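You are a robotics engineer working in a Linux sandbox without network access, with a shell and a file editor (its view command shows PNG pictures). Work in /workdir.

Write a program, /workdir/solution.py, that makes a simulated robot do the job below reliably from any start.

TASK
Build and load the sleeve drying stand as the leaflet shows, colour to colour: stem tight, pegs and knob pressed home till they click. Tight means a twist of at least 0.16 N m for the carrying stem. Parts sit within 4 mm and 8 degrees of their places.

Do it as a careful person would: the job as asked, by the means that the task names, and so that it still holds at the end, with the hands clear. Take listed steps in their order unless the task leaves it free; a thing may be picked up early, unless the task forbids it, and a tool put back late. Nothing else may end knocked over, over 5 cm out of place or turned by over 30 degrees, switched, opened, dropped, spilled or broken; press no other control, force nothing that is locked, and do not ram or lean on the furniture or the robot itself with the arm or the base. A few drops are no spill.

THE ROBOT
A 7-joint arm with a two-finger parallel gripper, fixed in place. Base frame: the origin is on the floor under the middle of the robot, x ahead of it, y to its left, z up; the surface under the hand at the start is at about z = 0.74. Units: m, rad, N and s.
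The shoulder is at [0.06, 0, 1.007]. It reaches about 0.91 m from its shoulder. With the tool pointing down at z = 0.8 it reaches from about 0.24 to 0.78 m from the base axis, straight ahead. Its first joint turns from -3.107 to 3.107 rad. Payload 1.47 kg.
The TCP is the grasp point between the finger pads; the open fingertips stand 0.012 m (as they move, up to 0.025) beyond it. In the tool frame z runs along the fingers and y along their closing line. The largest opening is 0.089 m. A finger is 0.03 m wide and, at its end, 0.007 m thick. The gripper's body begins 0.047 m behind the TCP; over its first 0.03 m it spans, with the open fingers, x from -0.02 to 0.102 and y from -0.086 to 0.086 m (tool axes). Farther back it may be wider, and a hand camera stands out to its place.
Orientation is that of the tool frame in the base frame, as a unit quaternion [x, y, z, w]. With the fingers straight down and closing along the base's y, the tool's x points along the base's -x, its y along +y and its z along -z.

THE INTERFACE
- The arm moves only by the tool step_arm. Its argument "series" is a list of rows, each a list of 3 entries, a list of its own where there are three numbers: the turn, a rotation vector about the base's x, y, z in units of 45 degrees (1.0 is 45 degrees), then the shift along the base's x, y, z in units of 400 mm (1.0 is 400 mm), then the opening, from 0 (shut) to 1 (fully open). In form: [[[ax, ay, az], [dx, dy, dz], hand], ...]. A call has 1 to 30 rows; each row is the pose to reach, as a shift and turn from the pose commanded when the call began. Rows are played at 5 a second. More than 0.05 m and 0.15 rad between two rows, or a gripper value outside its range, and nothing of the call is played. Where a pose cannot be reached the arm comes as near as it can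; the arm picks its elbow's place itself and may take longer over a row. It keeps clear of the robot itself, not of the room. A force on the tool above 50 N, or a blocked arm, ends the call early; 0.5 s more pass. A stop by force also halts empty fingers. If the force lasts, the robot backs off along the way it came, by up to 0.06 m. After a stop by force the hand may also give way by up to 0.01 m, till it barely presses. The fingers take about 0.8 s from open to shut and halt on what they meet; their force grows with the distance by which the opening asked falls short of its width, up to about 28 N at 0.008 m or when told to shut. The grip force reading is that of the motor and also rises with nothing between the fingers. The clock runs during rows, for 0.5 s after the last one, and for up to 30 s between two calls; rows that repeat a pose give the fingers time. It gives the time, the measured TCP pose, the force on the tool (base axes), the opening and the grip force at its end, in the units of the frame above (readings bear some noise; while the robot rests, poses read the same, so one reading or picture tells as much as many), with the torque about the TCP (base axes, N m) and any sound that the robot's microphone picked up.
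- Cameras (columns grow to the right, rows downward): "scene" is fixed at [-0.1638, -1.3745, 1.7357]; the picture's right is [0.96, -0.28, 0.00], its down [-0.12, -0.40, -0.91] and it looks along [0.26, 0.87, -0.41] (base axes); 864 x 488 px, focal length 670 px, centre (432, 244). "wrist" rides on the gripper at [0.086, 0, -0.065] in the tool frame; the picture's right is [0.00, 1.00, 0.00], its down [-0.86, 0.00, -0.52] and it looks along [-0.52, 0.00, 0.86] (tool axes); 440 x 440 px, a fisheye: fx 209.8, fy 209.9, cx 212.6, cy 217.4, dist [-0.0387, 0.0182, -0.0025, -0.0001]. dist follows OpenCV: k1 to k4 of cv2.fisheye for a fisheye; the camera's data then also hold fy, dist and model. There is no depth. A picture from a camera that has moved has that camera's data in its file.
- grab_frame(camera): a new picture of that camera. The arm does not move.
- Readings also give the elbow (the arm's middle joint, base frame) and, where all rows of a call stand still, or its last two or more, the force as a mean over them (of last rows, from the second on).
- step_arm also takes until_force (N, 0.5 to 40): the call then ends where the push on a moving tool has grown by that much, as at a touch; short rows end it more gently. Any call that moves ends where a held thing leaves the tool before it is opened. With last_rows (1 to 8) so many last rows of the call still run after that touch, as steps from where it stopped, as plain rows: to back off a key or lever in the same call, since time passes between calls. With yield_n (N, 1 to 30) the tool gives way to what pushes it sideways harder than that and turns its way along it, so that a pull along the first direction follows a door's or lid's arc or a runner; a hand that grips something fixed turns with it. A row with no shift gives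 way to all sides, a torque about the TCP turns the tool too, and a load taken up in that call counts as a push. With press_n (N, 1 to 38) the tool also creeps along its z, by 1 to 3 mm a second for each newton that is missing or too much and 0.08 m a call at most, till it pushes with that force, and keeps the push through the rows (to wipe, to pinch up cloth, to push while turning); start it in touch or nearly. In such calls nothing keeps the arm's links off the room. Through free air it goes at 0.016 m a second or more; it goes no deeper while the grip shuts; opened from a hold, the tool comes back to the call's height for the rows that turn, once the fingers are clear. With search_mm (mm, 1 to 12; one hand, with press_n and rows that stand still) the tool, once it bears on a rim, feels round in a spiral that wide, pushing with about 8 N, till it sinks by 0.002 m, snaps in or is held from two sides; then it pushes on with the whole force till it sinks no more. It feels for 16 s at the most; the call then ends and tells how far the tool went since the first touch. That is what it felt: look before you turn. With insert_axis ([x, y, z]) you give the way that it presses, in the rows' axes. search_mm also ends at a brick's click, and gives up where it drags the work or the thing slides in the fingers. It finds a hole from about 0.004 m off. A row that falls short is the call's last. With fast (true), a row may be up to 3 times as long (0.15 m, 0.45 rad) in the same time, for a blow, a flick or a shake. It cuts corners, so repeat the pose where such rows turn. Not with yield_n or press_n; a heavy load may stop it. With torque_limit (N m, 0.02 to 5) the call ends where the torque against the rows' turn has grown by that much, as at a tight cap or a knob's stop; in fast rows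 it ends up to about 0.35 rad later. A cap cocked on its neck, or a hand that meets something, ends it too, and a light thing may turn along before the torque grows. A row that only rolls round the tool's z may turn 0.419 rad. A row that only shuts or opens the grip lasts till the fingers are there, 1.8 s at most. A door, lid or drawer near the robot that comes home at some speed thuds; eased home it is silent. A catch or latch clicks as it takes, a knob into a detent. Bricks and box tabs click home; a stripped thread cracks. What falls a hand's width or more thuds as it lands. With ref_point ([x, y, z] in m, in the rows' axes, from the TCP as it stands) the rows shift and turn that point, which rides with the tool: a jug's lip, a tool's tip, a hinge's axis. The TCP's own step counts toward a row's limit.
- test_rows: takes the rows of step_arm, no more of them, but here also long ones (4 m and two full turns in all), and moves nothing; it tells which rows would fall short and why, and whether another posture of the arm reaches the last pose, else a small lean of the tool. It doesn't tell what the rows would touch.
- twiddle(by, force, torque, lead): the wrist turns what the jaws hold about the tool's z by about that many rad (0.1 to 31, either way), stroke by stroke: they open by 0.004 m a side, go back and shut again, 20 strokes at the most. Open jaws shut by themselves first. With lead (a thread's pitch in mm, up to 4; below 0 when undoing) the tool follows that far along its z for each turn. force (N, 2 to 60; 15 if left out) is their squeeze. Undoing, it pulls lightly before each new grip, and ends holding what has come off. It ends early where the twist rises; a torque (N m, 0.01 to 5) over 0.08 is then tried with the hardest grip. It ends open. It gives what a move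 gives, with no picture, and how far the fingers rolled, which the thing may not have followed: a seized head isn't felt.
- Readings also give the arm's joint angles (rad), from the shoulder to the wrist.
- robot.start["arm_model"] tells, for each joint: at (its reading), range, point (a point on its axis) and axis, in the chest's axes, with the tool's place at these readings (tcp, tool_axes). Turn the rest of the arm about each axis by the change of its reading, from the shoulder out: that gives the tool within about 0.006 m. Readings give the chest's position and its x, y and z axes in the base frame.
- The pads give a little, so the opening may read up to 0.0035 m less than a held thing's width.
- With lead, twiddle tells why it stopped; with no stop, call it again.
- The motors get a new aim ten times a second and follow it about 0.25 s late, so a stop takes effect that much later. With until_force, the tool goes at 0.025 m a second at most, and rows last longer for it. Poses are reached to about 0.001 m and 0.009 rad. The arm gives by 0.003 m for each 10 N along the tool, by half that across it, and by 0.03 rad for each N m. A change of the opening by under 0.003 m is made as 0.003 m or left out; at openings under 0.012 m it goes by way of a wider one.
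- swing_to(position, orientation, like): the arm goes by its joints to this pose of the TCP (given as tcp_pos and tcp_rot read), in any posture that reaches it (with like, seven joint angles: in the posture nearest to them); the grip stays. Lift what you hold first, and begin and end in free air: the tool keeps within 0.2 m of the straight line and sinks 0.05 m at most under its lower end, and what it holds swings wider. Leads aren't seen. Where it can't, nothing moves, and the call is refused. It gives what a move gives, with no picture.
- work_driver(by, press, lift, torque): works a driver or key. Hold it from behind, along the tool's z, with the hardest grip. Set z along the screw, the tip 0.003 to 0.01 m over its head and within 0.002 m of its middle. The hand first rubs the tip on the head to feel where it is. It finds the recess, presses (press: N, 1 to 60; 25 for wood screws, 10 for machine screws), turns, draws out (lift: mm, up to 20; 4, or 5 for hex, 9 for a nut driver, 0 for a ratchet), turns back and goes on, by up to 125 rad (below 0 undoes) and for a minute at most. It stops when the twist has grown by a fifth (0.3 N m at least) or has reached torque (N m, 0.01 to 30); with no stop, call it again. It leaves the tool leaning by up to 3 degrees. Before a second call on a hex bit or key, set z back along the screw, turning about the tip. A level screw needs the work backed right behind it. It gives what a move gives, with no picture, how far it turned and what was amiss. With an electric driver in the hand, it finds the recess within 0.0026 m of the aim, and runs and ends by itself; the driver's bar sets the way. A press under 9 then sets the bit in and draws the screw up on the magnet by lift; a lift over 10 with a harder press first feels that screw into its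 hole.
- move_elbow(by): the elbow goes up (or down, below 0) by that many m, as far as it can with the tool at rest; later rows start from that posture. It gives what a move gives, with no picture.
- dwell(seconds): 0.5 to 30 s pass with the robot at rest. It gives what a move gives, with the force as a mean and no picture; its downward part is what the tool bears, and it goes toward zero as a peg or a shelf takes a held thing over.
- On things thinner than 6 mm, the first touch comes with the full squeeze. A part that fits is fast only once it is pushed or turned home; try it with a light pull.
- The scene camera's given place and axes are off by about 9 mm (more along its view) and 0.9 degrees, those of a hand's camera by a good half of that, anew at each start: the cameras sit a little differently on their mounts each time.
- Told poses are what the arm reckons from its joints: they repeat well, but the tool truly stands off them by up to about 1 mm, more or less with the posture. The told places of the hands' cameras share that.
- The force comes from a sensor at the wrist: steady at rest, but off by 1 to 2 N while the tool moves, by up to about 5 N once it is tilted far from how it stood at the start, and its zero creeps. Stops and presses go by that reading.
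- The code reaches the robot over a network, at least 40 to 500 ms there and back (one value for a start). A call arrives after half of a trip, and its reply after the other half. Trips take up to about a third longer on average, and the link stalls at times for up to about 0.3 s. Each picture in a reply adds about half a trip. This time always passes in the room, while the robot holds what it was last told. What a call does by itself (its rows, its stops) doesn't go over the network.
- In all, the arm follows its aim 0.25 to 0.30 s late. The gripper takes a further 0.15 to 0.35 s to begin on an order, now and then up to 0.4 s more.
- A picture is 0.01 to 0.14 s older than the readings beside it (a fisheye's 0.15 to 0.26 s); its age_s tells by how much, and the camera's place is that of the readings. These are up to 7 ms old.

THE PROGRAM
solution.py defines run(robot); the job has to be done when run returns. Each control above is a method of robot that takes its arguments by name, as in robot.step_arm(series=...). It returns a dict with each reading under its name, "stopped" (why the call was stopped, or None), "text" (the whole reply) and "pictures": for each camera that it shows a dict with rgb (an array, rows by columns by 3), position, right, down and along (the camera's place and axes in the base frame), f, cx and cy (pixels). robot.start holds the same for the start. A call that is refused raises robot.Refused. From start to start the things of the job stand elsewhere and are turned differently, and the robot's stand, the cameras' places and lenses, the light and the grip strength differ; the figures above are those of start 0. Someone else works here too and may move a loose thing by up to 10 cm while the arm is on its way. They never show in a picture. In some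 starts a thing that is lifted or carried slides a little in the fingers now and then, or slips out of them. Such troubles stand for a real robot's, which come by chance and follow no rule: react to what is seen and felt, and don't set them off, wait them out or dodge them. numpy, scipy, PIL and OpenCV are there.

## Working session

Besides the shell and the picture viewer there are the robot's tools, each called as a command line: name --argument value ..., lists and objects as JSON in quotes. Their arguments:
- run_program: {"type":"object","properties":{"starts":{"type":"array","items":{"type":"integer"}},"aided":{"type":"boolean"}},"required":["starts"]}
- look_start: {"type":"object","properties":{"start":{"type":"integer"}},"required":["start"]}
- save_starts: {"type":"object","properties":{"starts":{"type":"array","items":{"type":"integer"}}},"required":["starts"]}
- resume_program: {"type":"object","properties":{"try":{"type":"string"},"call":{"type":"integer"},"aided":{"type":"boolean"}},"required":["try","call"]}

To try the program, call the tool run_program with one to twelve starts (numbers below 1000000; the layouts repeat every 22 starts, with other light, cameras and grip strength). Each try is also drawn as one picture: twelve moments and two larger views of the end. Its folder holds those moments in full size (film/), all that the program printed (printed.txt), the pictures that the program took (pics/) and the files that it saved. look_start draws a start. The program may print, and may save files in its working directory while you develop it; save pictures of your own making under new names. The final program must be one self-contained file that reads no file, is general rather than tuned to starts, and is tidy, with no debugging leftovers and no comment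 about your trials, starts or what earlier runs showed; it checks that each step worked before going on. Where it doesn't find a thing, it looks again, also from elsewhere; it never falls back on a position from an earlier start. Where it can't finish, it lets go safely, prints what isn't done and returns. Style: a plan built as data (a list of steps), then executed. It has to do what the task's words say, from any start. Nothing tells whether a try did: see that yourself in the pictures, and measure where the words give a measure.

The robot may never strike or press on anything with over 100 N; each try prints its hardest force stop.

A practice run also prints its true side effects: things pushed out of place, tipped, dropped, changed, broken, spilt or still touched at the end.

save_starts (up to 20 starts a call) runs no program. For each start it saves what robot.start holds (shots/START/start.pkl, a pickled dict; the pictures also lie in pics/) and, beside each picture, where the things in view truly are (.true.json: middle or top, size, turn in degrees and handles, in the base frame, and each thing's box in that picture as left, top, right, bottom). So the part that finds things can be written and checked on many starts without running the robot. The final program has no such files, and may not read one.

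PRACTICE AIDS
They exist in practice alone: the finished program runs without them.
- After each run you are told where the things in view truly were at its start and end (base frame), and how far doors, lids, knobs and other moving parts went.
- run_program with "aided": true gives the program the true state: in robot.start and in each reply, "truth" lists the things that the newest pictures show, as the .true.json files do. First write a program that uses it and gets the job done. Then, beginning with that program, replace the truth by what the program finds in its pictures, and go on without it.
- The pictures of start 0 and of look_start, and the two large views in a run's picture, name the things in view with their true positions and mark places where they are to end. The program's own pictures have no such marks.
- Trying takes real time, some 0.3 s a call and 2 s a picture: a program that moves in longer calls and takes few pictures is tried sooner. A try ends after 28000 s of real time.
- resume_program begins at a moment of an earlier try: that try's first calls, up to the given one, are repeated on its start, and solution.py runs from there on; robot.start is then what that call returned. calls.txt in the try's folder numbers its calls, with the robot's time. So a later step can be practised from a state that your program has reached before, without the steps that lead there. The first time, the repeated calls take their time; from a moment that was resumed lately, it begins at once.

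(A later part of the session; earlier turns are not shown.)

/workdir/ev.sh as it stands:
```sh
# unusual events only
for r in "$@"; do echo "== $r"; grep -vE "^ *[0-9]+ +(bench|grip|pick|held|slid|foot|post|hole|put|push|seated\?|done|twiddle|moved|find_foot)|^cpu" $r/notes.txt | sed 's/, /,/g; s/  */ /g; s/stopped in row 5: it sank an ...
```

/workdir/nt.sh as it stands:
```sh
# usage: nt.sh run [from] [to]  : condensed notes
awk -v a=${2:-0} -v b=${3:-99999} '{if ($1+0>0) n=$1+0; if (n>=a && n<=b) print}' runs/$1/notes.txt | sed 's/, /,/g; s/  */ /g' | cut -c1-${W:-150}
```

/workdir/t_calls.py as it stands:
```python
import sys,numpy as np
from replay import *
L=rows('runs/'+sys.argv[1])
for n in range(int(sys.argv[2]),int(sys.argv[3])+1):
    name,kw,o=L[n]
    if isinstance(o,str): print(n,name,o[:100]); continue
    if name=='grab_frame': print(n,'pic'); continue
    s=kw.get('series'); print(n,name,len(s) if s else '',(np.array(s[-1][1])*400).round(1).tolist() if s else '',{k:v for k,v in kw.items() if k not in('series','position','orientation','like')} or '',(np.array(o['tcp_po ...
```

run_program --starts '[112,113,114,115,116,118,120,121,122,123,125,128]' --aided true

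```text
start 112: the program ran to its end; ended at 935 s after 450 calls; force stops 0; side effects: none; picture: runs/023_start112/film.png
truly, at the start (base frame, m): drain plate middle [0.684, 0.426, 0.759], turned -80.0 degrees; pink drip collar middle [0.406, 0.286, 0.754], turned -78.0 degrees; pink washed sleeve middle [0.478, -0.276, 0.799], turned -100.0 degrees; blue drip collar middle [0.508, 0.481, 0.754], turned 89.0 degrees; blue washed sleeve middle [0.607, -0.062, 0.799], turned -117.0 degrees; yellow drip collar middle [0.478, 0.262, 0.754], turned -20.0 degrees; yellow washed sleeve middle [0.577, -0.246, 0.799], turned -96.0 degrees; green drip collar middle [0.427, 0.444, 0.754], turned 115.0 degrees; green washed sleeve middle [0.439, -0.059, 0.799], turned -28.0 degrees; carrying stem middle [0.685, -0.22, 0.807], turned -90.0 degrees; red knob middle [0.469, 0.087, 0.764], turned -105.0 degrees; drying peg middle [0.545, 0.465, 0.806], turned -90.0 degrees; drying peg middle [0.545, 0.407, 0.806], turned -90.0 degrees; drying peg middle [0.545, 0.349, 0.806], turned -90.0 degrees; drying peg middle [0.545, 0.291, 0.806], turned -90.0 degrees; drying stand work board middle [0.57, 0.12, 0.754], turned -90.0 degrees
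truly, at the end (base frame, m): drain plate middle [0.595, 0.117, 0.781], turned -93.0 degrees; pink drip collar middle [0.562, 0.177, 0.781], turned -98.0 degrees; pink washed sleeve middle [0.562, 0.176, 0.836], turned -44.0 degrees; blue washed sleeve middle [0.555, 0.062, 0.836], turned 165.0 degrees; yellow washed sleeve middle [0.634, 0.172, 0.836], turned -27.0 degrees; green drip collar middle [0.628, 0.057, 0.781], turned -125.0 degrees; green washed sleeve middle [0.628, 0.057, 0.836], turned -16.0 degrees; carrying stem middle [0.595, 0.117, 0.846], turned -28.0 degrees; red knob middle [0.595, 0.117, 0.907], turned -138.0 degrees; drying peg middle [0.556, 0.061, 0.815], turned -138.0 degrees; drying stand foot middle [0.595, 0.117, 0.776], turned -93.0 degrees; drying stand work board middle [0.57, 0.12, 0.754], turned -90.0 degrees; drying stand leaflet middle [0.91, 0.081, 0.873], turned -94.0 degrees; green touch-up pot middle [0.797, 0.39, 0.775], turned -90.0 degrees
The stand is built and loaded.

start 113: the program ran to its end; ended at 1009 s after 456 calls; force stops 0; side effects: none; picture: runs/023_start113/film.png
truly, at the start (base frame, m): drain plate middle [0.555, 0.34, 0.759], turned -90.0 degrees; pink drip collar middle [0.344, 0.232, 0.754], turned -90.0 degrees; pink washed sleeve middle [0.487, -0.284, 0.799], turned -141.0 degrees; blue drip collar middle [0.381, 0.396, 0.754], turned 149.0 degrees; blue washed sleeve middle [0.494, -0.1, 0.799], turned 130.0 degrees; yellow drip collar middle [0.323, 0.097, 0.754], turned 44.0 degrees; yellow washed sleeve middle [0.311, -0.206, 0.799], turned 78.0 degrees; green drip collar middle [0.351, 0.48, 0.751], turned -178.0 degrees; green washed sleeve middle [0.691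, -0.037, 0.786], turned -137.0 degrees; carrying stem middle [0.585, -0.27, 0.807], turned -90.0 degrees; red knob middle [0.372, -0.043, 0.764], turned -147.0 degrees; drying peg middle [0.445, 0.415, 0.806], turned -90.0 degrees; drying peg middle [0.445, 0.357, 0.806], turned -90.0 degrees; drying peg middle [0.445, 0.299, 0.806], turned -90.0 degrees; drying peg middle [0.445, 0.241, 0.806], turned -90.0 degrees; green touch-up pot middle [0.697, 0.34, 0.775], turned -90.0 degrees
truly, at the end (base frame, m): drain plate middle [0.495, 0.068, 0.781], turned -93.0 degrees; pink drip collar middle [0.462, 0.127, 0.781], turned -117.0 degrees; pink washed sleeve middle [0.462, 0.125, 0.836], turned -115.0 degrees; blue washed sleeve middle [0.456, 0.012, 0.836], turned -159.0 degrees; yellow washed sleeve middle [0.535, 0.122, 0.836], turned 150.0 degrees; green drip collar middle [0.528, 0.007, 0.781], turned 173.0 degrees; green washed sleeve middle [0.526, 0.006, 0.836], turned -57.0 degrees; carrying stem middle [0.495, 0.067, 0.846], turned -47.0 degrees; red knob middle [0.495, 0.067, 0.907], turned -165.0 degrees; drying peg middle [0.456, 0.011, 0.815], turned -107.0 degrees; drying stand foot middle [0.495, 0.067, 0.776], turned -93.0 degrees; drying stand work board middle [0.47, 0.07, 0.754], turned -90.0 degrees; drying stand leaflet middle [0.803, -0.003, 0.873], turned -88.0 degrees; green touch-up pot middle [0.697, 0.34, 0.775], turned -90.0 degrees
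The stand is built and loaded.

start 114: the program ran to its end; ended at 968 s after 480 calls; force stops 0; side effects: none; picture: runs/023_start114/film.png
truly, at the start (base frame, m): drain plate middle [0.677, 0.411, 0.759], turned -84.0 degrees; pink drip collar middle [0.722, 0.208, 0.754], turned -175.0 degrees; pink washed sleeve middle [0.701, -0.306, 0.759], turned 178.0 degrees; blue drip collar middle [0.442, 0.406, 0.754], turned 119.0 degrees; blue washed sleeve middle [0.607, 0.009, 0.799], turned 148.0 degrees; yellow drip collar middle [0.42, 0.225, 0.754], turned -63.0 degrees; yellow washed sleeve middle [0.444, -0.1, 0.799], turned 29.0 degrees; green drip collar middle [0.397, 0.509, 0.753], turned -51.0 degrees; green washed sleeve middle [0.7, -0.009, 0.799], turned -47.0 degrees; carrying stem middle [0.685, -0.17, 0.807], turned -90.0 degrees; red knob middle [0.444, 0.165, 0.764], turned 164.0 degrees; drying peg middle [0.545, 0.515, 0.806], turned -90.0 degrees; drying peg middle [0.545, 0.457, 0.806], turned -90.0 degrees; drying peg middle [0.545, 0.399, 0.806], turned -90.0 degrees; drying peg middle [0.545, 0.341, 0.806], turned -90.0 degrees; drying stand work board middle [0.57, 0.17, 0.754], turned -90.0 degrees
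truly, at the end (base frame, m): drain plate middle [0.6, 0.171, 0.781], turned -90.0 degrees; pink drip collar middle [0.564, 0.229, 0.781], turned 38.0 degrees; pink washed sleeve middle [0.565, 0.227, 0.836], turned 19.0 degrees; blue drip collar middle [0.563, 0.112, 0.781], turned 129.0 degrees; blue washed sleeve middle [0.564, 0.113, 0.836], turned 133.0 degrees; yellow washed sleeve middle [0.635, 0.228, 0.836], turned 119.0 degrees; green drip collar middle [0.636, 0.112, 0.781], turned -110.0 degrees; green washed sleeve middle [0.636, 0.114, 0.836], turned -1.0 degrees; carrying stem middle [0.6, 0.17, 0.846], turned -71.0 degrees; red knob middle [0.6, 0.17, 0.907], turned 120.0 degrees; drying peg middle [0.564, 0.112, 0.815], turned -120.0 degrees; drying stand foot middle [0.6, 0.17, 0.776], turned -90.0 degrees; drying stand work board middle [0.57, 0.17, 0.754], turned -90.0 degrees; drying stand leaflet middle [0.87, 0.16, 0.873], turned -89.0 degrees; green touch-up pot middle [0.797, 0.44, 0.775], turned -90.0 degrees
The stand is built and loaded.

start 115: the program ran to its end; ended at 1107 s after 552 calls; force stops 0; side effects: none; picture: runs/023_start115/film.png
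truly, at the start (base frame, m): drain plate middle [0.564, 0.391, 0.759], turned -77.0 degrees; pink drip collar middle [0.336, 0.095, 0.754], turned 0.0 degrees; pink washed sleeve middle [0.5, -0.172, 0.799], turned -107.0 degrees; blue drip collar middle [0.285, 0.304, 0.75], turned 161.0 degrees; blue washed sleeve middle [0.301, -0.005, 0.799], turned -28.0 degrees; yellow drip collar middle [0.556, 0.232, 0.754], turned -53.0 degrees; yellow washed sleeve middle [0.433, -0.244, 0.799], turned -159.0 degrees; green drip collar middle [0.356, 0.478, 0.751], turned 166.0 degrees; green washed sleeve middle [0.638, -0.09, 0.799], turned 162.0 degrees; carrying stem middle [0.585, -0.27, 0.807], turned -90.0 degrees; red knob middle [0.609, 0.072, 0.764], turned -80.0 degrees; drying peg middle [0.445, 0.415, 0.806], turned -90.0 degrees; drying peg middle [0.445, 0.357, 0.806], turned -90.0 degrees; drying peg middle [0.445, 0.299, 0.806], turned -90.0 degrees; drying peg middle [0.445, 0.241, 0.806], turned -90.0 degrees; drying stand work board middle [0.47, 0.07, 0.754], turned -90.0 degrees
truly, at the end (base frame, m): drain plate middle [0.495, 0.068, 0.781], turned -93.0 degrees; pink drip collar middle [0.462, 0.127, 0.781], turned 27.0 degrees; pink washed sleeve middle [0.463, 0.127, 0.836], turned -36.0 degrees; blue drip collar middle [0.456, 0.011, 0.781], turned 36.0 degrees; blue washed sleeve middle [0.456, 0.012, 0.836], turned -126.0 degrees; yellow washed sleeve middle [0.535, 0.123, 0.836], turned -133.0 degrees; green drip collar middle [0.528, 0.007, 0.781], turned 166.0 degrees; green washed sleeve middle [0.528, 0.008, 0.836], turned -171.0 degrees; carrying stem middle [0.495, 0.067, 0.846], turned -75.0 degrees; red knob middle [0.495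, 0.067, 0.907], turned -68.0 degrees; drying peg middle [0.456, 0.011, 0.815], turned -166.0 degrees; drying stand foot middle [0.495, 0.067, 0.776], turned -93.0 degrees; drying stand work board middle [0.47, 0.07, 0.754], turned -90.0 degrees; drying stand leaflet middle [0.809, 0.059, 0.873], turned -92.0 degrees; green touch-up pot middle [0.697, 0.34, 0.775], turned -90.0 degrees
The stand is built and loaded.

start 116: the program ran to its end; ended at 996 s after 532 calls; force stops 0; side effects: none; picture: runs/023_start116/film.png
truly, at the start (base frame, m): drain plate middle [0.642, 0.481, 0.759], turned -90.0 degrees; pink drip collar middle [0.429, 0.226, 0.754], turned -180.0 degrees; pink washed sleeve middle [0.517, -0.252, 0.759], turned 0.0 degrees; blue drip collar middle [0.385, 0.59, 0.754], turned 78.0 degrees; blue washed sleeve middle [0.595, 0.05, 0.802], turned -90.0 degrees; yellow drip collar middle [0.674, 0.117, 0.754], turned 133.0 degrees; yellow washed sleeve middle [0.58, -0.126, 0.799], turned -37.0 degrees; green drip collar middle [0.45, 0.597, 0.754], turned -123.0 degrees; green washed sleeve middle [0.53, 0.066, 0.799], turned -117.0 degrees; carrying stem middle [0.635, -0.12, 0.807], turned -90.0 degrees; red knob middle [0.385, 0.327, 0.764], turned -5.0 degrees; drying peg middle [0.495, 0.565, 0.806], turned -90.0 degrees; drying peg middle [0.495, 0.507, 0.806], turned -90.0 degrees; drying peg middle [0.495, 0.449, 0.806], turned -90.0 degrees; drying peg middle [0.495, 0.391, 0.806], turned -90.0 degrees; drying stand foot middle [0.55, 0.22, 0.776], turned -90.0 degrees
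truly, at the end (base frame, m): drain plate middle [0.549, 0.22, 0.781], turned -90.0 degrees; pink drip collar middle [0.513, 0.278, 0.781], turned -65.0 degrees; pink washed sleeve middle [0.512, 0.278, 0.836], turned -142.0 degrees; blue drip collar middle [0.513, 0.162, 0.781], turned 153.0 degrees; blue washed sleeve middle [0.514, 0.163, 0.836], turned 180.0 degrees; yellow washed sleeve middle [0.585, 0.278, 0.836], turned -23.0 degrees; green drip collar middle [0.586, 0.162, 0.781], turned -105.0 degrees; green washed sleeve middle [0.586, 0.161, 0.836], turned -57.0 degrees; carrying stem middle [0.549, 0.22, 0.846], turned -81.0 degrees; red knob middle [0.549, 0.22, 0.907], turned -5.0 degrees; drying peg middle [0.513, 0.162, 0.815], turned -90.0 degrees; drying stand foot middle [0.549, 0.22, 0.776], turned -90.0 degrees; drying stand work board middle [0.52, 0.22, 0.754], turned -90.0 degrees; drying stand leaflet middle [0.853, 0.151, 0.873], turned -95.0 degrees; green touch-up pot middle [0.747, 0.49, 0.775], turned -90.0 degrees
The stand is built and loaded.

start 118: the program ran to its end; ended at 917 s after 463 calls; force stops 0; side effects: none; picture: runs/023_start118/film.png
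truly, at the start (base frame, m): drain plate middle [0.611, 0.371, 0.759], turned -119.0 degrees; pink drip collar middle [0.358, 0.217, 0.754], turned -137.0 degrees; pink washed sleeve middle [0.546, -0.234, 0.799], turned -173.0 degrees; blue drip collar middle [0.448, 0.388, 0.754], turned -110.0 degrees; blue washed sleeve middle [0.488, -0.031, 0.799], turned 157.0 degrees; yellow drip collar middle [0.423, -0.008, 0.754], turned 74.0 degrees; yellow washed sleeve middle [0.393, -0.143, 0.799], turned 31.0 degrees; green washed sleeve middle [0.676, -0.013, 0.799], turned -72.0 degrees; carrying stem middle [0.635, -0.22, 0.807], turned -90.0 degrees; red knob middle [0.382, 0.096, 0.764], turned 51.0 degrees; drying peg middle [0.495, 0.465, 0.806], turned -90.0 degrees; drying peg middle [0.495, 0.407, 0.806], turned -90.0 degrees; drying peg middle [0.495, 0.349, 0.806], turned -90.0 degrees; drying peg middle [0.495, 0.291, 0.806], turned -90.0 degrees; drying stand foot middle [0.55, 0.12, 0.776], turned -90.0 degrees; drying stand work board middle [0.52, 0.12, 0.754], turned -90.0 degrees
truly, at the end (base frame, m): drain plate middle [0.55, 0.12, 0.781], turned -90.0 degrees; pink drip collar middle [0.514, 0.178, 0.781], turned -167.0 degrees; pink washed sleeve middle [0.515, 0.177, 0.836], turned -113.0 degrees; blue drip collar middle [0.514, 0.062, 0.781], turned 98.0 degrees; blue washed sleeve middle [0.514, 0.063, 0.836], turned -99.0 degrees; yellow washed sleeve middle [0.585, 0.178, 0.836], turned 105.0 degrees; green drip collar middle [0.586, 0.062, 0.781], turned -145.0 degrees; green washed sleeve middle [0.586, 0.063, 0.836], turned -102.0 degrees; carrying stem middle [0.55, 0.12, 0.846], turned -25.0 degrees; red knob middle [0.55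, 0.12, 0.907], turned 81.0 degrees; drying peg middle [0.514, 0.062, 0.815], turned -91.0 degrees; drying stand foot middle [0.55, 0.12, 0.776], turned -90.0 degrees; drying stand work board middle [0.52, 0.12, 0.754], turned -90.0 degrees; drying stand leaflet middle [0.855, 0.061, 0.873], turned -85.0 degrees; green touch-up pot middle [0.747, 0.39, 0.775], turned -90.0 degrees
The stand is built and loaded.

start 120: the program ran to its end; ended at 819 s after 424 calls; force stops 0; side effects: none; picture: runs/023_start120/film.png
truly, at the start (base frame, m): drain plate middle [0.592, 0.516, 0.759], turned 98.0 degrees; pink drip collar middle [0.355, 0.33, 0.754], turned -90.0 degrees; pink washed sleeve middle [0.587, -0.056, 0.799], turned 97.0 degrees; blue drip collar middle [0.339, 0.537, 0.754], turned -146.0 degrees; blue washed sleeve middle [0.483, -0.012, 0.799], turned -175.0 degrees; yellow drip collar middle [0.382, 0.076, 0.754], turned -65.0 degrees; yellow washed sleeve middle [0.595, -0.251, 0.79], turned 166.0 degrees; green drip collar middle [0.324, 0.466, 0.754], turned -115.0 degrees; green washed sleeve middle [0.635, 0.122, 0.799], turned 103.0 degrees; carrying stem middle [0.585, -0.17, 0.807], turned -90.0 degrees; red knob middle [0.365, 0.164, 0.764], turned 113.0 degrees; drying peg middle [0.445, 0.515, 0.806], turned -90.0 degrees; drying peg middle [0.445, 0.457, 0.806], turned -90.0 degrees; drying peg middle [0.445, 0.399, 0.806], turned -90.0 degrees; drying peg middle [0.445, 0.341, 0.806], turned -90.0 degrees; drying stand work board middle [0.47, 0.17, 0.754], turned -90.0 degrees
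truly, at the end (base frame, m): drain plate middle [0.5, 0.171, 0.781], turned 90.0 degrees; pink drip collar middle [0.464, 0.229, 0.781], turned 99.0 degrees; pink washed sleeve middle [0.464, 0.228, 0.836], turned 171.0 degrees; blue drip collar middle [0.464, 0.112, 0.781], turned -115.0 degrees; blue washed sleeve middle [0.464, 0.114, 0.836], turned 125.0 degrees; yellow washed sleeve middle [0.537, 0.227, 0.836], turned -119.0 degrees; green drip collar middle [0.536, 0.112, 0.781], turned -62.0 degrees; green washed sleeve middle [0.537, 0.113, 0.836], turned 103.0 degrees; carrying stem middle [0.5, 0.17, 0.846], turned -11.0 degrees; red knob middle [0.5, 0.17, 0.907], turned 112.0 degrees; drying peg middle [0.464, 0.112, 0.815], turned -150.0 degrees; drying stand foot middle [0.5, 0.17, 0.776], turned -90.0 degrees; drying stand work board middle [0.47, 0.17, 0.754], turned -90.0 degrees; drying stand leaflet middle [0.803, 0.162, 0.873], turned -85.0 degrees; green touch-up pot middle [0.697, 0.44, 0.775], turned -90.0 degrees
The stand is built and loaded.

start 121: the program ran to its end; ended at 1066 s after 494 calls; force stops 0; side effects: none; picture: runs/023_start121/film.png
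truly, at the start (base frame, m): drain plate middle [0.662, 0.45, 0.759], turned 84.0 degrees; pink drip collar middle [0.438, 0.235, 0.754], turned 130.0 degrees; pink washed sleeve middle [0.608, -0.108, 0.799], turned 114.0 degrees; blue drip collar middle [0.496, 0.532, 0.754], turned 115.0 degrees; blue washed sleeve middle [0.404, 0.083, 0.799], turned 1.0 degrees; yellow drip collar middle [0.479, 0.375, 0.754], turned 96.0 degrees; yellow washed sleeve middle [0.732, -0.26, 0.759], turned -175.0 degrees; green drip collar middle [0.396, 0.6, 0.752], turned -151.0 degrees; green washed sleeve middle [0.735, 0.212, 0.799], turned -55.0 degrees; carrying stem middle [0.685, -0.12, 0.807], turned -90.0 degrees; red knob middle [0.42, 0.381, 0.764], turned 35.0 degrees; drying peg middle [0.545, 0.565, 0.806], turned -90.0 degrees; drying peg middle [0.545, 0.507, 0.806], turned -90.0 degrees; drying peg middle [0.545, 0.449, 0.806], turned -90.0 degrees; drying peg middle [0.545, 0.391, 0.806], turned -90.0 degrees; drying stand work board middle [0.57, 0.22, 0.754], turned -90.0 degrees
truly, at the end (base frame, m): drain plate middle [0.6, 0.22, 0.781], turned 91.0 degrees; pink drip collar middle [0.564, 0.277, 0.781], turned 114.0 degrees; pink washed sleeve middle [0.565, 0.278, 0.836], turned -156.0 degrees; blue drip collar middle [0.564, 0.162, 0.781], turned 121.0 degrees; blue washed sleeve middle [0.565, 0.163, 0.836], turned 31.0 degrees; yellow washed sleeve middle [0.637, 0.277, 0.836], turned -44.0 degrees; green drip collar middle [0.635, 0.162, 0.781], turned 163.0 degrees; green washed sleeve middle [0.637, 0.161, 0.836], turned -29.0 degrees; carrying stem middle [0.6, 0.22, 0.846], turned -54.0 degrees; red knob middle [0.6, 0.22, 0.907],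 turned -13.0 degrees; drying stand foot middle [0.6, 0.22, 0.776], turned -90.0 degrees; drying stand work board middle [0.57, 0.22, 0.754], turned -90.0 degrees; drying stand leaflet middle [0.924, 0.164, 0.873], turned -87.0 degrees; green touch-up pot middle [0.797, 0.49, 0.775], turned -90.0 degrees
The stand is built and loaded.

start 122: the program ran to its end; ended at 1002 s after 452 calls; force stops 0; side effects: none; picture: runs/023_start122/film.png
truly, at the start (base frame, m): drain plate middle [0.573, 0.507, 0.759], turned -114.0 degrees; pink drip collar middle [0.332, 0.279, 0.754], turned 54.0 degrees; pink washed sleeve middle [0.344, -0.156, 0.801], turned -41.0 degrees; blue drip collar middle [0.377, 0.48, 0.754], turned -95.0 degrees; blue washed sleeve middle [0.606, -0.015, 0.799], turned -117.0 degrees; yellow drip collar middle [0.608, 0.221, 0.754], turned -102.0 degrees; yellow washed sleeve middle [0.52, -0.129, 0.799], turned -29.0 degrees; green drip collar middle [0.388, 0.581, 0.751], turned -101.0 degrees; green washed sleeve middle [0.322, 0.016, 0.799], turned -20.0 degrees; carrying stem middle [0.585, -0.17, 0.807], turned -90.0 degrees; red knob middle [0.367, 0.133, 0.764], turned 151.0 degrees; drying peg middle [0.445, 0.515, 0.806], turned -90.0 degrees; drying peg middle [0.445, 0.457, 0.806], turned -90.0 degrees; drying peg middle [0.445, 0.399, 0.806], turned -90.0 degrees; drying peg middle [0.445, 0.341, 0.806], turned -90.0 degrees; drying stand work board middle [0.47, 0.17, 0.754], turned -90.0 degrees
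truly, at the end (base frame, m): drain plate middle [0.5, 0.17, 0.781], turned -90.0 degrees; pink drip collar middle [0.464, 0.229, 0.781], turned 91.0 degrees; pink washed sleeve middle [0.465, 0.226, 0.836], turned 25.0 degrees; blue drip collar middle [0.465, 0.112, 0.781], turned -107.0 degrees; blue washed sleeve middle [0.465, 0.112, 0.836], turned -42.0 degrees; yellow washed sleeve middle [0.537, 0.228, 0.836], turned 46.0 degrees; green drip collar middle [0.536, 0.112, 0.781], turned -111.0 degrees; green washed sleeve middle [0.535, 0.113, 0.836], turned -5.0 degrees; carrying stem middle [0.5, 0.17, 0.846], turned -10.0 degrees; red knob middle [0.5, 0.17, 0.907], turned -179.0 degrees; drying peg middle [0.464, 0.112, 0.815], turned -105.0 degrees; drying stand foot middle [0.5, 0.17, 0.776], turned -90.0 degrees; drying stand work board middle [0.47, 0.17, 0.754], turned -90.0 degrees; drying stand leaflet middle [0.81, 0.15, 0.873], turned -97.0 degrees; green touch-up pot middle [0.697, 0.44, 0.775], turned -90.0 degrees
The stand is built and loaded.

start 123: the program ran to its end; ended at 947 s after 450 calls; force stops 0; side effects: none; picture: runs/023_start123/film.png
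truly, at the start (base frame, m): drain plate middle [0.555, 0.34, 0.759], turned -90.0 degrees; pink drip collar middle [0.329, 0.063, 0.754], turned -2.0 degrees; pink washed sleeve middle [0.339, -0.17, 0.799], turned 121.0 degrees; blue drip collar middle [0.293, 0.353, 0.751], turned 90.0 degrees; blue washed sleeve middle [0.523, -0.136, 0.8], turned 92.0 degrees; yellow drip collar middle [0.609, 0.214, 0.754], turned 87.0 degrees; yellow washed sleeve middle [0.434, -0.258, 0.799], turned -109.0 degrees; green drip collar middle [0.426, 0.467, 0.754], turned 64.0 degrees; green washed sleeve middle [0.638, 0.068, 0.799], turned -75.0 degrees; carrying stem middle [0.585, -0.27, 0.807], turned -90.0 degrees; red knob middle [0.366, -0.033, 0.764], turned 12.0 degrees; drying peg middle [0.445, 0.415, 0.806], turned -90.0 degrees; drying peg middle [0.445, 0.357, 0.806], turned -90.0 degrees; drying peg middle [0.445, 0.299, 0.806], turned -90.0 degrees; drying peg middle [0.445, 0.241, 0.806], turned -90.0 degrees
truly, at the end (base frame, m): drain plate middle [0.5, 0.07, 0.781], turned -90.0 degrees; pink drip collar middle [0.464, 0.128, 0.781], turned -62.0 degrees; pink washed sleeve middle [0.463, 0.127, 0.836], turned -179.0 degrees; blue drip collar middle [0.463, 0.011, 0.781], turned -23.0 degrees; blue washed sleeve middle [0.464, 0.013, 0.836], turned -147.0 degrees; yellow washed sleeve middle [0.536, 0.127, 0.836], turned -50.0 degrees; green drip collar middle [0.534, 0.012, 0.781], turned -45.0 degrees; green washed sleeve middle [0.535, 0.013, 0.836], turned -75.0 degrees; carrying stem middle [0.499, 0.07, 0.846], turned -85.0 degrees; red knob middle [0.499, 0.07, 0.907], turned -1.0 degrees; drying stand foot middle [0.499, 0.07, 0.776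], turned -90.0 degrees; drying stand work board middle [0.47, 0.07, 0.754], turned -90.0 degrees; drying stand leaflet middle [0.787, 0.039, 0.873], turned -91.0 degrees; green touch-up pot middle [0.697, 0.34, 0.775], turned -90.0 degrees
The stand is built and loaded.

start 125: the program ran to its end; ended at 1060 s after 540 calls; force stops 0; side effects: none; picture: runs/023_start125/film.png
truly, at the start (base frame, m): drain plate middle [0.654, 0.527, 0.759], turned -64.0 degrees; pink drip collar middle [0.614, 0.333, 0.754], turned 61.0 degrees; pink washed sleeve middle [0.697, -0.038, 0.799], turned 152.0 degrees; blue drip collar middle [0.384, 0.445, 0.75], turned 91.0 degrees; blue washed sleeve middle [0.615, -0.027, 0.8], turned 8.0 degrees; yellow drip collar middle [0.406, 0.241, 0.754], turned 115.0 degrees; yellow washed sleeve middle [0.539, -0.172, 0.799], turned -120.0 degrees; green drip collar middle [0.492, 0.436, 0.754], turned 170.0 degrees; green washed sleeve middle [0.469, -0.015, 0.799], turned -69.0 degrees; carrying stem middle [0.685, -0.17, 0.807], turned -90.0 degrees; red knob middle [0.418, 0.057, 0.764], turned 147.0 degrees; drying peg middle [0.545, 0.515, 0.806], turned -90.0 degrees; drying peg middle [0.545, 0.457, 0.806], turned -90.0 degrees; drying peg middle [0.545, 0.399, 0.806], turned -90.0 degrees; drying peg middle [0.545, 0.341, 0.806], turned -90.0 degrees; drying stand work board middle [0.57, 0.17, 0.754], turned -90.0 degrees
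truly, at the end (base frame, m): drain plate middle [0.6, 0.171, 0.781], turned -90.0 degrees; pink drip collar middle [0.563, 0.228, 0.781], turned -80.0 degrees; pink washed sleeve middle [0.565, 0.229, 0.836], turned -163.0 degrees; blue drip collar middle [0.564, 0.112, 0.781], turned -14.0 degrees; blue washed sleeve middle [0.564, 0.114, 0.836], turned 31.0 degrees; yellow washed sleeve middle [0.637, 0.228, 0.836], turned -101.0 degrees; green drip collar middle [0.635, 0.112, 0.781], turned -157.0 degrees; green washed sleeve middle [0.636, 0.113, 0.836], turned -24.0 degrees; carrying stem middle [0.6, 0.17, 0.846], turned -85.0 degrees; red knob middle [0.6, 0.17, 0.907], turned -178.0 degrees; drying peg middle [0.564, 0.112, 0.815], turned -125.0 degrees; drying stand foot middle [0.6, 0.17, 0.776], turned -90.0 degrees; drying stand work board middle [0.57, 0.17, 0.754], turned -90.0 degrees; drying stand leaflet middle [0.928, 0.137, 0.873], turned -88.0 degrees; green touch-up pot middle [0.797, 0.44, 0.775], turned -90.0 degrees
The stand is built and loaded.

start 128: the program ran to its end; ended at 781 s after 409 calls; force stops 0; side effects: none; picture: runs/023_start128/film.png
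truly, at the start (base frame, m): drain plate middle [0.555, 0.29, 0.759], turned -90.0 degrees; pink drip collar middle [0.394, 0.182, 0.754], turned 92.0 degrees; pink washed sleeve middle [0.598, -0.24, 0.799], turned 33.0 degrees; blue drip collar middle [0.307, 0.394, 0.754], turned -122.0 degrees; blue washed sleeve middle [0.592, -0.144, 0.799], turned -114.0 degrees; yellow drip collar middle [0.315, 0.105, 0.754], turned 164.0 degrees; yellow washed sleeve middle [0.49, -0.402, 0.79], turned 109.0 degrees; green drip collar middle [0.305, 0.28, 0.754], turned 139.0 degrees; green washed sleeve middle [0.635, 0.036, 0.799], turned 61.0 degrees; carrying stem middle [0.585, -0.32, 0.807], turned -90.0 degrees; red knob middle [0.347, 0.002, 0.764], turned 127.0 degrees; drying peg middle [0.445, 0.365, 0.806], turned -90.0 degrees; drying peg middle [0.445, 0.307, 0.806], turned -90.0 degrees; drying peg middle [0.445, 0.249, 0.806], turned -90.0 degrees; drying peg middle [0.445, 0.191, 0.806], turned -90.0 degrees; drying stand foot middle [0.5, 0.02, 0.776], turned -90.0 degrees
truly, at the end (base frame, m): drain plate middle [0.5, 0.021, 0.781], turned -90.0 degrees; pink drip collar middle [0.464, 0.079, 0.781], turned 33.0 degrees; pink washed sleeve middle [0.465, 0.079, 0.836], turned 93.0 degrees; blue drip collar middle [0.465, -0.038, 0.781], turned -41.0 degrees; blue washed sleeve middle [0.464, -0.036, 0.836], turned -23.0 degrees; yellow washed sleeve middle [0.536, 0.077, 0.836], turned 109.0 degrees; green drip collar middle [0.536, -0.038, 0.781], turned -70.0 degrees; green washed sleeve middle [0.537, -0.039, 0.836], turned 46.0 degrees; carrying stem middle [0.5, 0.02, 0.846], turned -10.0 degrees; red knob middle [0.5, 0.02, 0.907],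 turned 157.0 degrees; drying peg middle [0.464, -0.038, 0.815], turned 75.0 degrees; drying stand foot middle [0.5, 0.02, 0.776], turned -90.0 degrees; drying stand work board middle [0.47, 0.02, 0.754], turned -90.0 degrees; drying stand leaflet middle [0.792, -0.013, 0.873], turned -94.0 degrees; green touch-up pot middle [0.697, 0.29, 0.775], turned -90.0 degrees
The stand is built and loaded.
```

```bash
cd /workdir; N=12 sh ev.sh runs/023_start*; ls runs/023_start112; tail -n1 runs/023_start*/notes.txt | grep cpu | tr '\n' ' '
```

```text
== runs/023_start112
 81 search 2 h -0.1 [0.22,-0.39] None
 156 search 2 h -1.0 [1.01,-0.14] SANK
 200 search 2 h -0.3 [0.5,-1.1] SANK
 225 search 2 h -0.6 [0.38,-0.16] None
 264 search 2 h 24.2 [0.4,-1.2] SANK
 288 search 2 h 24.1 [-0.2,1.1] SANK
 312 search 2 h 88.0 [-0.4,0.34] SANK
 313 search 2 h 22.9 [-0.77,0.98] SANK
The stand is built and loaded.
== runs/023_start113
 105 search 2 h -0.1 [-0.37,0.62] SANK
 154 search 2 h -1.2 [-0.37,-0.61] SANK
 180 search 2 h 1.6 [0.73,-0.73] SANK
 205 search 2 h -1.6 [0.56,0.45] None
 243 search 2 h 24.5 [0.7,1.0] None
 262 search green collar sure 0.89 [351.3,481.0,750.1] [-0.0,0.3,0.95] T[0,0,1] t18
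 327 search 2 h 24.2 [0.19,-0.71] SANK
 369 search green sleeve sure 0.74 [691.3,-36.1,785.1] [-0.77,-0.0,-0.63] T[0,-1,1] t51
 390 search 2 h 22.7 [-0.2,2.1] None
The stand is built and loaded.
== runs/023_start114
 58 search 2 h 0.8 [0.75,-0.14] None
 82 search 2 h -0.9 [0.4,-2.0] SANK
 132 search 2 h -0.9 [1.8,0.6] None
 225 search 2 h 1.0 [0.12,-0.04] SANK
 267 search green collar sure 0.86 [395.4,508.9,752.9] [0.46,0.05,-0.89] T[1,0,-1] t25
 397 search pink sleeve sure 0.83 [700.9,-304.2,758.7] [0.04,1.0,0.0] T[0,-2,0] t90
The stand is built and loaded.
== runs/023_start115
 106 search 2 h 0.6 [-1.1,-0.2] SANK
 130 search 2 h -0.6 [0.64,-0.76] SANK
 154 search 2 h -0.3 [0.78,0.02] SANK
 205 search 2 h -1.2 [1.1,0.2] None
collar at the yellow mark: the fingers did not close on the yellow collar as expected
 265 search yellow collar sure 0.99 [604.1,285.1,754.3] [0.0,0.0,1.0] T[-1,0,0] t0
 277 search yellow collar sure 0.99 [604.0,285.1,754.2] [0.0,0.0,1.0] T[-1,0,0] t0
 [call 288 heard thud]
collar at the yellow mark: the yellow collar left the fingers
 315 search yellow collar sure 0.98 [597.9,267.5,754.2] [0.0,0.0,1.0] T[-1,1,0] t0
 327 search yellow collar sure 0.98 [597.6,267.5,754.3] [0.0,0.0,1.0] T[-1,1,0] t0
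 344 search 2 h 23.9 [0.56,0.96] None
== runs/023_start116
 160 search 2 h -0.6 [-0.02,0.15] SANK
 212 search 2 h 0.0 [0.91,0.12] None
collar at the green mark: the fingers did not close on the green collar as expected
 281 search green collar sure 0.94 [407.1,513.6,754.2] [0.0,0.0,1.0] T[2,-2,0] t0
 293 search green collar sure 0.92 [407.4,513.3,753.8] [0.0,0.0,1.0] T[2,-1,0] t0
 420 search pink sleeve sure 0.82 [517.3,-250.9,759.1] [-0.0,-1.0,-0.01] T[0,-1,0] t90
 [call 433 heard thud]
sleeve at the pink mark: the pink sleeve left the fingers
 460 search pink sleeve sure 0.79 [574.9,-111.5,769.8] [-0.74,0.68,0.03] T[0,-1,0] t92
 472 search pink sleeve sure 0.77 [575.0,-111.6,769.7] [-0.74,0.68,0.04] T[0,-1,0] t92
The stand is built and loaded.
== runs/023_start118
 51 gone? pink collar T[0,0,1] t0
 83 search pink collar sure 0.91 [357.8,217.0,753.0] [0.0,0.0,1.0] T[0,0,1] t0
 95 search pink collar sure 0.92 [357.9,217.0,753.1] [0.0,0.0,1.0] T[0,0,1] t0
 286 search green collar sure 0.90 [365.8,524.7,751.0] [0.01,0.37,0.93] T[0,0,1] t23
 305 search 2 h 21.2 [-0.4,2.3] SANK
The stand is built and loaded.
== runs/023_start120
 105 search 2 h -0.2 [-0.63,-0.14] SANK
 129 search 2 h -1.1 [1.7,0.9] None
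 153 search 2 h -0.8 [-0.61,0.16] SANK
 203 search 2 h -0.7 [0.62,-0.71] SANK
 290 search 2 h 24.5 [1.9,-0.5] None
The stand is built and loaded.
== runs/023_start121
 [call 50 heard thud]
plate: the plate left the fingers
 77 search plate sure 0.83 [654.6,326.2,779.0] [-0.01,0.21,0.98] T[-1,0,-1] t12
 89 search plate sure 0.80 [654.7,326.2,778.9] [-0.0,0.21,0.98] T[-1,0,-1] t12
 107 search 2 h 0.2 [-2.4,-0.8] SANK
 258 search 2 h 0.2 [-0.34,-0.05] SANK
 300 search green collar sure 0.89 [396.1,599.7,752.5] [-0.42,0.0,0.91] T[-1,0,0] t25
 319 search 2 h 22.5 [-0.21,0.01] SANK
 385 search yellow sleeve sure 0.60 [732.0,-260.1,759.1] [0.08,-1.0,0.01] T[0,0,0] t90
 406 search 2 h 4.7 [-1.8,-0.4] None
The stand is built and loaded.
== runs/023_start122
 108 search 2 h -0.0 [-0.16,-0.75] SANK
 141 search 2 h -2.0 [2.3,0.8] None
 166 search 2 h -1.1 [0.76,0.25] SANK
 217 search 2 h 1.1 [0.46,-0.53] SANK
 241 search 2 h 24.4 [0.18,-0.51] SANK
 259 search green collar sure 0.88 [388.5,582.0,749.7] [0.01,0.28,0.96] T[0,-1,1] t18
 277 search 2 h 20.6 [0.1,1.9] SANK
 389 search pink sleeve sure 0.87 [344.1,-156.1,799.2] [-0.06,-0.08,0.99] T[-1,0,1] t6
 408 search 2 h 4.5 [-0.71,-0.15] None
The stand is built and loaded.
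== runs/023_start123
 111 search 2 h 0.5 [-1.5,0.3] SANK
 167 search 2 h -1.2 [0.62,-0.08] SANK
 218 search 2 h -1.4 [0.7,-0.08] SANK
 307 search blue collar sure 0.83 [293.6,353.0,751.2] [-0.3,-0.01,0.95] T[-2,0,0] t21
 326 search 2 h 86.0 [0.2,-0.62] SANK
 327 search 2 h 30.9 [0.06,-0.6] None
 416 search blue sleeve sure 0.85 [522.9,-134.8,798.7] [-0.01,-0.02,1.0] T[0,1,0] t1
 433 search 2 h 4.7 [-0.28,-0.35] None
The stand is built and loaded.
== runs/023_start125
knob: the knob is not where it was
 122 search knob sure 0.96 [471.9,32.1,765.0] [0.0,0.0,1.0] T[-1,0,-1] t0
 134 search knob sure 0.87 [471.9,32.0,765.1] [0.0,0.0,1.0] T[-1,0,-1] t0
 279 search 2 h 21.0 [-0.4,-1.9] SANK
 303 search 2 h 23.0 [0.03,-0.85] SANK
 [call 320 heard thud]
collar at the pink mark: the pink collar left the fingers
 347 search pink collar sure 0.91 [607.0,308.3,754.1] [0.0,0.0,1.0] T[-1,0,0] t0
 359 search pink collar sure 0.85 [607.0,308.3,754.0] [0.0,0.0,1.0] T[-1,0,0] t0
 395 search blue collar sure 0.84 [384.6,445.7,749.6] [-0.21,0.01,0.98] T[-1,-1,0] t15
 503 search blue sleeve sure 0.76 [615.4,-27.2,800.5] [-0.06,-0.06,1.0] T[0,0,-1] t5
The stand is built and loaded.
== runs/023_start128
 110 search 2 h 1.0 [-0.64,-0.38] SANK
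 252 search 2 h 22.4 [-1.9,0.9] SANK
The stand is built and loaded.
calls.txt
film
film.png
log.pkl
notes.txt
pics
printed.txt
solution.py
cpu 87 s, 295 MB cpu 94 s, 292 MB cpu 99 s, 280 MB cpu 106 s, 296 MB cpu 100 s, 294 MB cpu 88 s, 286 MB cpu 85 s, 299 MB cpu 111 s, 296 MB cpu 85 s, 283 MB cpu 93 s, 294 MB cpu 98 s, 282 MB cpu 85 s, 301 MB 
```

```bash
cd /workdir; for s in 112 113 115; do echo == $s; grep -E "find_foot|moved ([2-9]|1[0-9])|twiddle|push|done (plate|stem|knob|peg)" runs/023_start$s/notes.txt | sed 's/, /,/g; s/  */ /g' | cut -c1-140 | head -22; done; ls runs/023_start112/film
```

```text
== 112
 39 find_foot [0.62] [601.0,119.7,748.8] 0.03 []
 63 done plate 128.0
 82 twiddle 12.008 [600.0,120.3,890.1] None
 83 twiddle 24.016 [599.9,119.7,887.8] None
 84 twiddle 24.732 [599.8,119.8,887.4] the twist at the wrist rose to the torque asked for
 89 done stem 290.5
 108 push 26 True [-1.0,-0.3,-1.8]
 113 done knob 328.6
 132 push 26 True [-1.1,-0.3,-1.1]
 137 done peg at the yellow mark 367.2
 157 push 26 True [-2.0,0.1,-1.4]
 162 done peg at the green mark 410.0
 177 moved 2.5 0.49 0.55
 190 find_foot [0.51,0.51] [601.4,119.6,748.2] -0.15 [[0.6,0.12,0.776]]
 201 push 26 True [-2.2,0.2,-1.3]
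 206 done peg at the pink mark 482.0
 226 push 26 True [-3.1,-0.6,-4.9]
 246 find_foot [0.62,0.61] [595.9,117.0,748.5] -3.2 [[0.595,0.117,0.776]]
 246 done peg at the blue mark 566.2
== 113
 39 find_foot [0.67] [500.8,70.3,749.6] 0.04 []
 62 done plate 135.0
 81 twiddle 12.008 [500.0,70.6,891.8] None
 82 twiddle 24.016 [500.4,70.8,888.5] None
 83 twiddle 24.732 [501.1,70.3,888.0] the twist at the wrist rose to the torque asked for
 88 done stem 282.8
 106 push 26 True [-0.6,0.8,-2.0]
 111 done knob 326.5
 131 push 26 True [-1.3,0.5,-1.0]
 136 done peg at the yellow mark 371.8
 155 push 26 True [-1.8,1.3,-1.1]
 160 done peg at the green mark 417.4
 181 push 26 True [-1.3,0.3,-1.4]
 186 done peg at the pink mark 466.9
 206 push 26 True [-3.2,-0.6,-6.5]
 226 find_foot [0.66,0.64] [495.6,68.2,749.3] -3.2 [[0.495,0.067,0.776]]
 226 done peg at the blue mark 553.7
 348 moved 2.3 0.66 0.61
== 115
 39 find_foot [0.75] [500.6,69.9,749.4] -0.15 []
 62 done plate 122.7
 82 twiddle 12.008 [500.1,70.3,890.6] None
 83 twiddle 24.016 [500.9,69.6,887.9] None
 84 twiddle 24.732 [500.3,69.9,887.6] the twist at the wrist rose to the torque asked for
 89 done stem 266.5
 107 push 26 True [-0.8,0.3,-1.5]
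 112 done knob 304.5
 131 push 26 True [-3.3,0.0,-1.4]
 136 done peg at the yellow mark 345.9
 155 push 26 True [-3.6,-0.1,-1.4]
 160 done peg at the green mark 387.2
 181 push 26 True [-2.5,-0.4,-1.4]
 186 done peg at the pink mark 430.6
 206 push 26 True [-3.0,-1.0,-7.4]
 226 find_foot [0.58,0.58] [495.7,67.7,750.0] -3.1 [[0.495,0.068,0.776]]
 226 done peg at the blue mark 506.2
 251 find_foot [0.6,0.6] [495.8,67.6,750.0] -3.2 [[0.495,0.068,0.776]]
 301 find_foot [0.62,0.62] [495.7,67.6,750.0] -3.2 [[0.495,0.068,0.776]]
00_0s.png
01_26s.png
02_52s.png
03_104s.png
04_132s.png
05_175s.png
06_320s.png
07_401s.png
08_500s.png
09_623s.png
10_780s.png
11_935s.png
```

View /workdir/runs/023_start112/film.png

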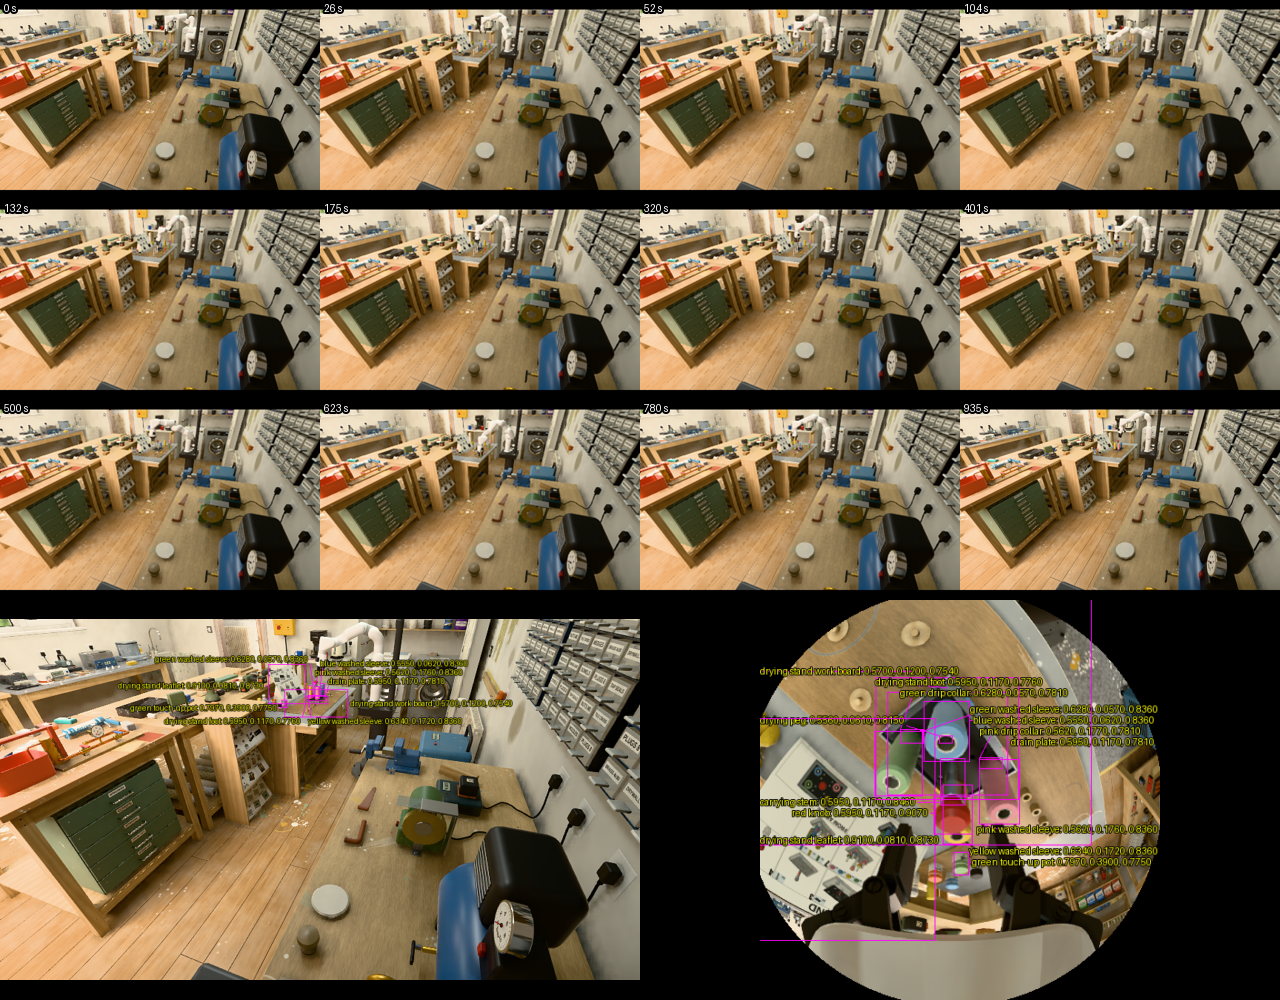

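```bash
cd /workdir; python3 t_calls.py 023_start112 219 232 | cut -c1-210; sh nt.sh 023_start112 206 246;  python3 t_calls.py 023_start115 201 212 | cut -c1-210; sh nt.sh 023_start115 186 226; grep -h "push" runs/023_start*/notes.txt | awk '{print $NF}' | tr -d ']' | sort -n | head -12 | tr '\n' ' '
```

```text
219 dwell   {'seconds': 0.5} [565.5, 61.8, 911.2] [-0.2, -0.1, -0.1] w11.7 g 28.0  
220 pic
221 step_arm 2 [-0.4, -1.0, 0.0]  [564.5, 60.4, 910.6] [-0.1, -0.3, -0.5] w11.7 g 27.8  
222 step_arm 5 [-0.0, -0.0, -17.4] {'until_force': 3.5} [564.7, 60.6, 893.8] [-0.3, -0.3, 0.1] w11.7 g 28.0  
223 step_arm 10 [-0.0, -0.0, -13.6] {'until_force': 3.5} [564.6, 60.5, 880.4] [-0.4, -0.4, -0.3] w11.7 g 28.1  
224 step_arm 5 [-0.0, -0.0, -16.2] {'until_force': 3.5} [565.4, 60.9, 879.7] [-0.5, -0.1, -0.3] w11.7 g 27.1 stopped in row 3: the force on the tool changed by 
225 step_arm 5 [0.0, 0.0, 0.0] {'press_n': 8, 'search_mm': 2, 'insert_axis': [0, 0, -1]} [565.9, 61.6, 868.6] [-3.8, -1.5, 8.0] w11.7 g 27.5  
226 step_arm 15 [-9.8, -1.2, -26.6] {'until_force': 26, 'yield_n': 3} [562.8, 61.0, 863.7] [5.3, -0.3, 31.0] w11.7 g 28.1  snap
227 step_arm 1 [0.0, 0.0, 0.0]  [563.1, 61.0, 863.5] [-0.6, 0.0, 0.1] w20.5 g 0.1  
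228 step_arm 2 [0.0, 0.0, 0.0]  [563.2, 61.0, 863.6] [-0.6, 0.0, 0.1] w20.5 g 0.1  
229 step_arm 3 [0.0, 0.0, 55.0]  [550.7, 60.0, 895.4] [-0.4, -0.1, 0.0] w20.5 g 0.2  
230 step_arm 2 [12.1, 1.0, 23.3]  [563.0, 61.1, 919.1] [-0.7, -0.4, -0.3] w20.5 g 0.2  
231 dwell   {'seconds': 0.5} [562.4, 61.0, 918.3] [-0.6, -0.1, -0.4] w20.5 g 0.1  
232 pic
 206 seated? peg sure 0.91 [-0.77,-0.47,-0.29] [-0.09,-0.08,0.0] T[-1,1,2] t0
 206 done peg at the pink mark 482.0
 206 grip peg cost 0.0 margin 0.006 leans 0.0 0.0
 211 pick peg sure 0.94 [0.77,-0.43,-0.02]
 214 held 11.7 [-0.04,-0.02,0.13] [-0.5,-0.1,-0.2]
 220 slid [-1.8,-0.1,0.0] [0.07,-0.36,0.0] T[-1,0,1] t0
 220 moved 1.4 0.64 0.49
 220 foot 0.64 130 [-0.58,0.17,0.0]
 220 hole [0.6,-0.34,0.0] -0.21
 224 put peg h 10.5 depth 17 gap 0 [0.35,0.25] T[0,0,2] t0
 225 search 2 h -0.6 [0.38,-0.16] None
 226 push 26 True [-3.1,-0.6,-4.9]
 232 seated? peg sure 0.18 [3.2,-0.0,0.1] [-0.07,-0.21,0.0] T[-12,-1,1] t0
 246 find_foot [0.62,0.61] [595.9,117.0,748.5] -3.2 [[0.595,0.117,0.776]]
 246 seated? peg sure 0.96 [-0.1,-0.0,-1.1] [0.04,-0.23,0.0] T[0,0,2] t0
 246 done peg at the blue mark 566.2
 246 grip yellow collar cost 3.0 margin 0.006 leans 0.0 0.0
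201 step_arm 5 [-0.0, -0.0, -18.4] {'until_force': 3.5} [465.0, 12.3, 893.9] [0.7, -0.2, 0.1] w11.6 g 27.8  
202 step_arm 7 [-0.0, -0.0, -9.6] {'until_force': 3.5} [464.5, 12.2, 884.1] [0.2, -0.3, -0.3] w11.6 g 27.7  
203 step_arm 2 [-1.0, 0.6, 0.0]  [464.2, 12.7, 884.6] [-0.1, 0.0, -0.4] w11.6 g 28.0  
204 step_arm 5 [-0.0, -0.0, -19.3] {'until_force': 3.5} [464.4, 12.5, 880.2] [0.3, 0.1, 0.0] w11.6 g 27.8 stopped in row 3: the force on the tool changed by 
205 step_arm 5 [0.0, 0.0, 0.0] {'press_n': 8, 'search_mm': 2, 'insert_axis': [0, 0, -1]} [465.4, 13.4, 869.1] [-2.6, -1.8, 9.3] w11.6 g 27.9  
206 step_arm 15 [-9.8, -0.3, -26.6] {'until_force': 26, 'yield_n': 3} [462.4, 12.4, 861.7] [7.1, -2.2, 31.4] w11.6 g 28.0  snap
207 step_arm 1 [0.0, 0.0, 0.0]  [462.2, 12.2, 861.6] [0.1, -0.1, -0.1] w20.3 g 0.1  
208 step_arm 2 [0.0, 0.0, 0.0]  [462.3, 12.2, 861.6] [0.2, -0.1, 0.3] w20.3 g 0.0  
209 step_arm 3 [0.0, 0.0, 55.0]  [450.3, 13.4, 895.9] [-0.1, 0.1, -0.3] w20.3 g 0.1  
210 step_arm 2 [12.1, -1.0, 20.8]  [462.9, 12.3, 916.5] [0.4, -0.1, -0.4] w20.3 g 0.0  
211 dwell   {'seconds': 0.5} [462.7, 12.4, 916.2] [0.3, 0.0, -0.1] w20.3 g 0.0  
212 pic
 186 seated? peg sure 0.97 [-0.07,0.6,-0.19] [0.19,0.07,0.0] T[-1,0,0] t0
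 186 done peg at the pink mark 430.6
 186 grip peg cost 0.1 margin 0.006 leans 0.0 0.0
 191 pick peg sure 0.95 [-0.37,-0.1,0.0]
 194 held 11.9 [-0.17,-0.25,0.08] [0.5,0.1,0.1]
 199 slid [-0.43,0.99,-0.0] [-0.09,-0.1,-0.0] T[-1,1,1] t0
 199 moved 0.7 0.65 0.68
 199 foot 0.65 129 [0.05,0.65,0.0]
 199 hole [1.4,-0.8,0.0] 0.21
 204 put peg h 9.9 depth 17 gap 0 [0.86,-0.49] T[-1,1,0] t0
 205 search 2 h -1.2 [1.1,0.2] None
 206 push 26 True [-3.0,-1.0,-7.4]
 212 seated? peg sure 0.05 [-2.9,-0.2,0.6] [0.7,1.9,0.0] T[-7,1,0] t0
 226 find_foot [0.58,0.58] [495.7,67.7,750.0] -3.1 [[0.495,0.068,0.776]]
 226 seated? peg sure 0.90 [-0.4,-0.6,-1.2] [-0.31,-0.23,0.0] T[0,1,1] t0
 226 done peg at the blue mark 506.2
 226 grip yellow collar cost 3.0 margin 0.006 leans 0.0 0.0
-7.4 -6.5 -4.9 -4.0 -3.4 -2.7 -2.0 -1.9 -1.8 -1.7 -1.6 -1.6 
```

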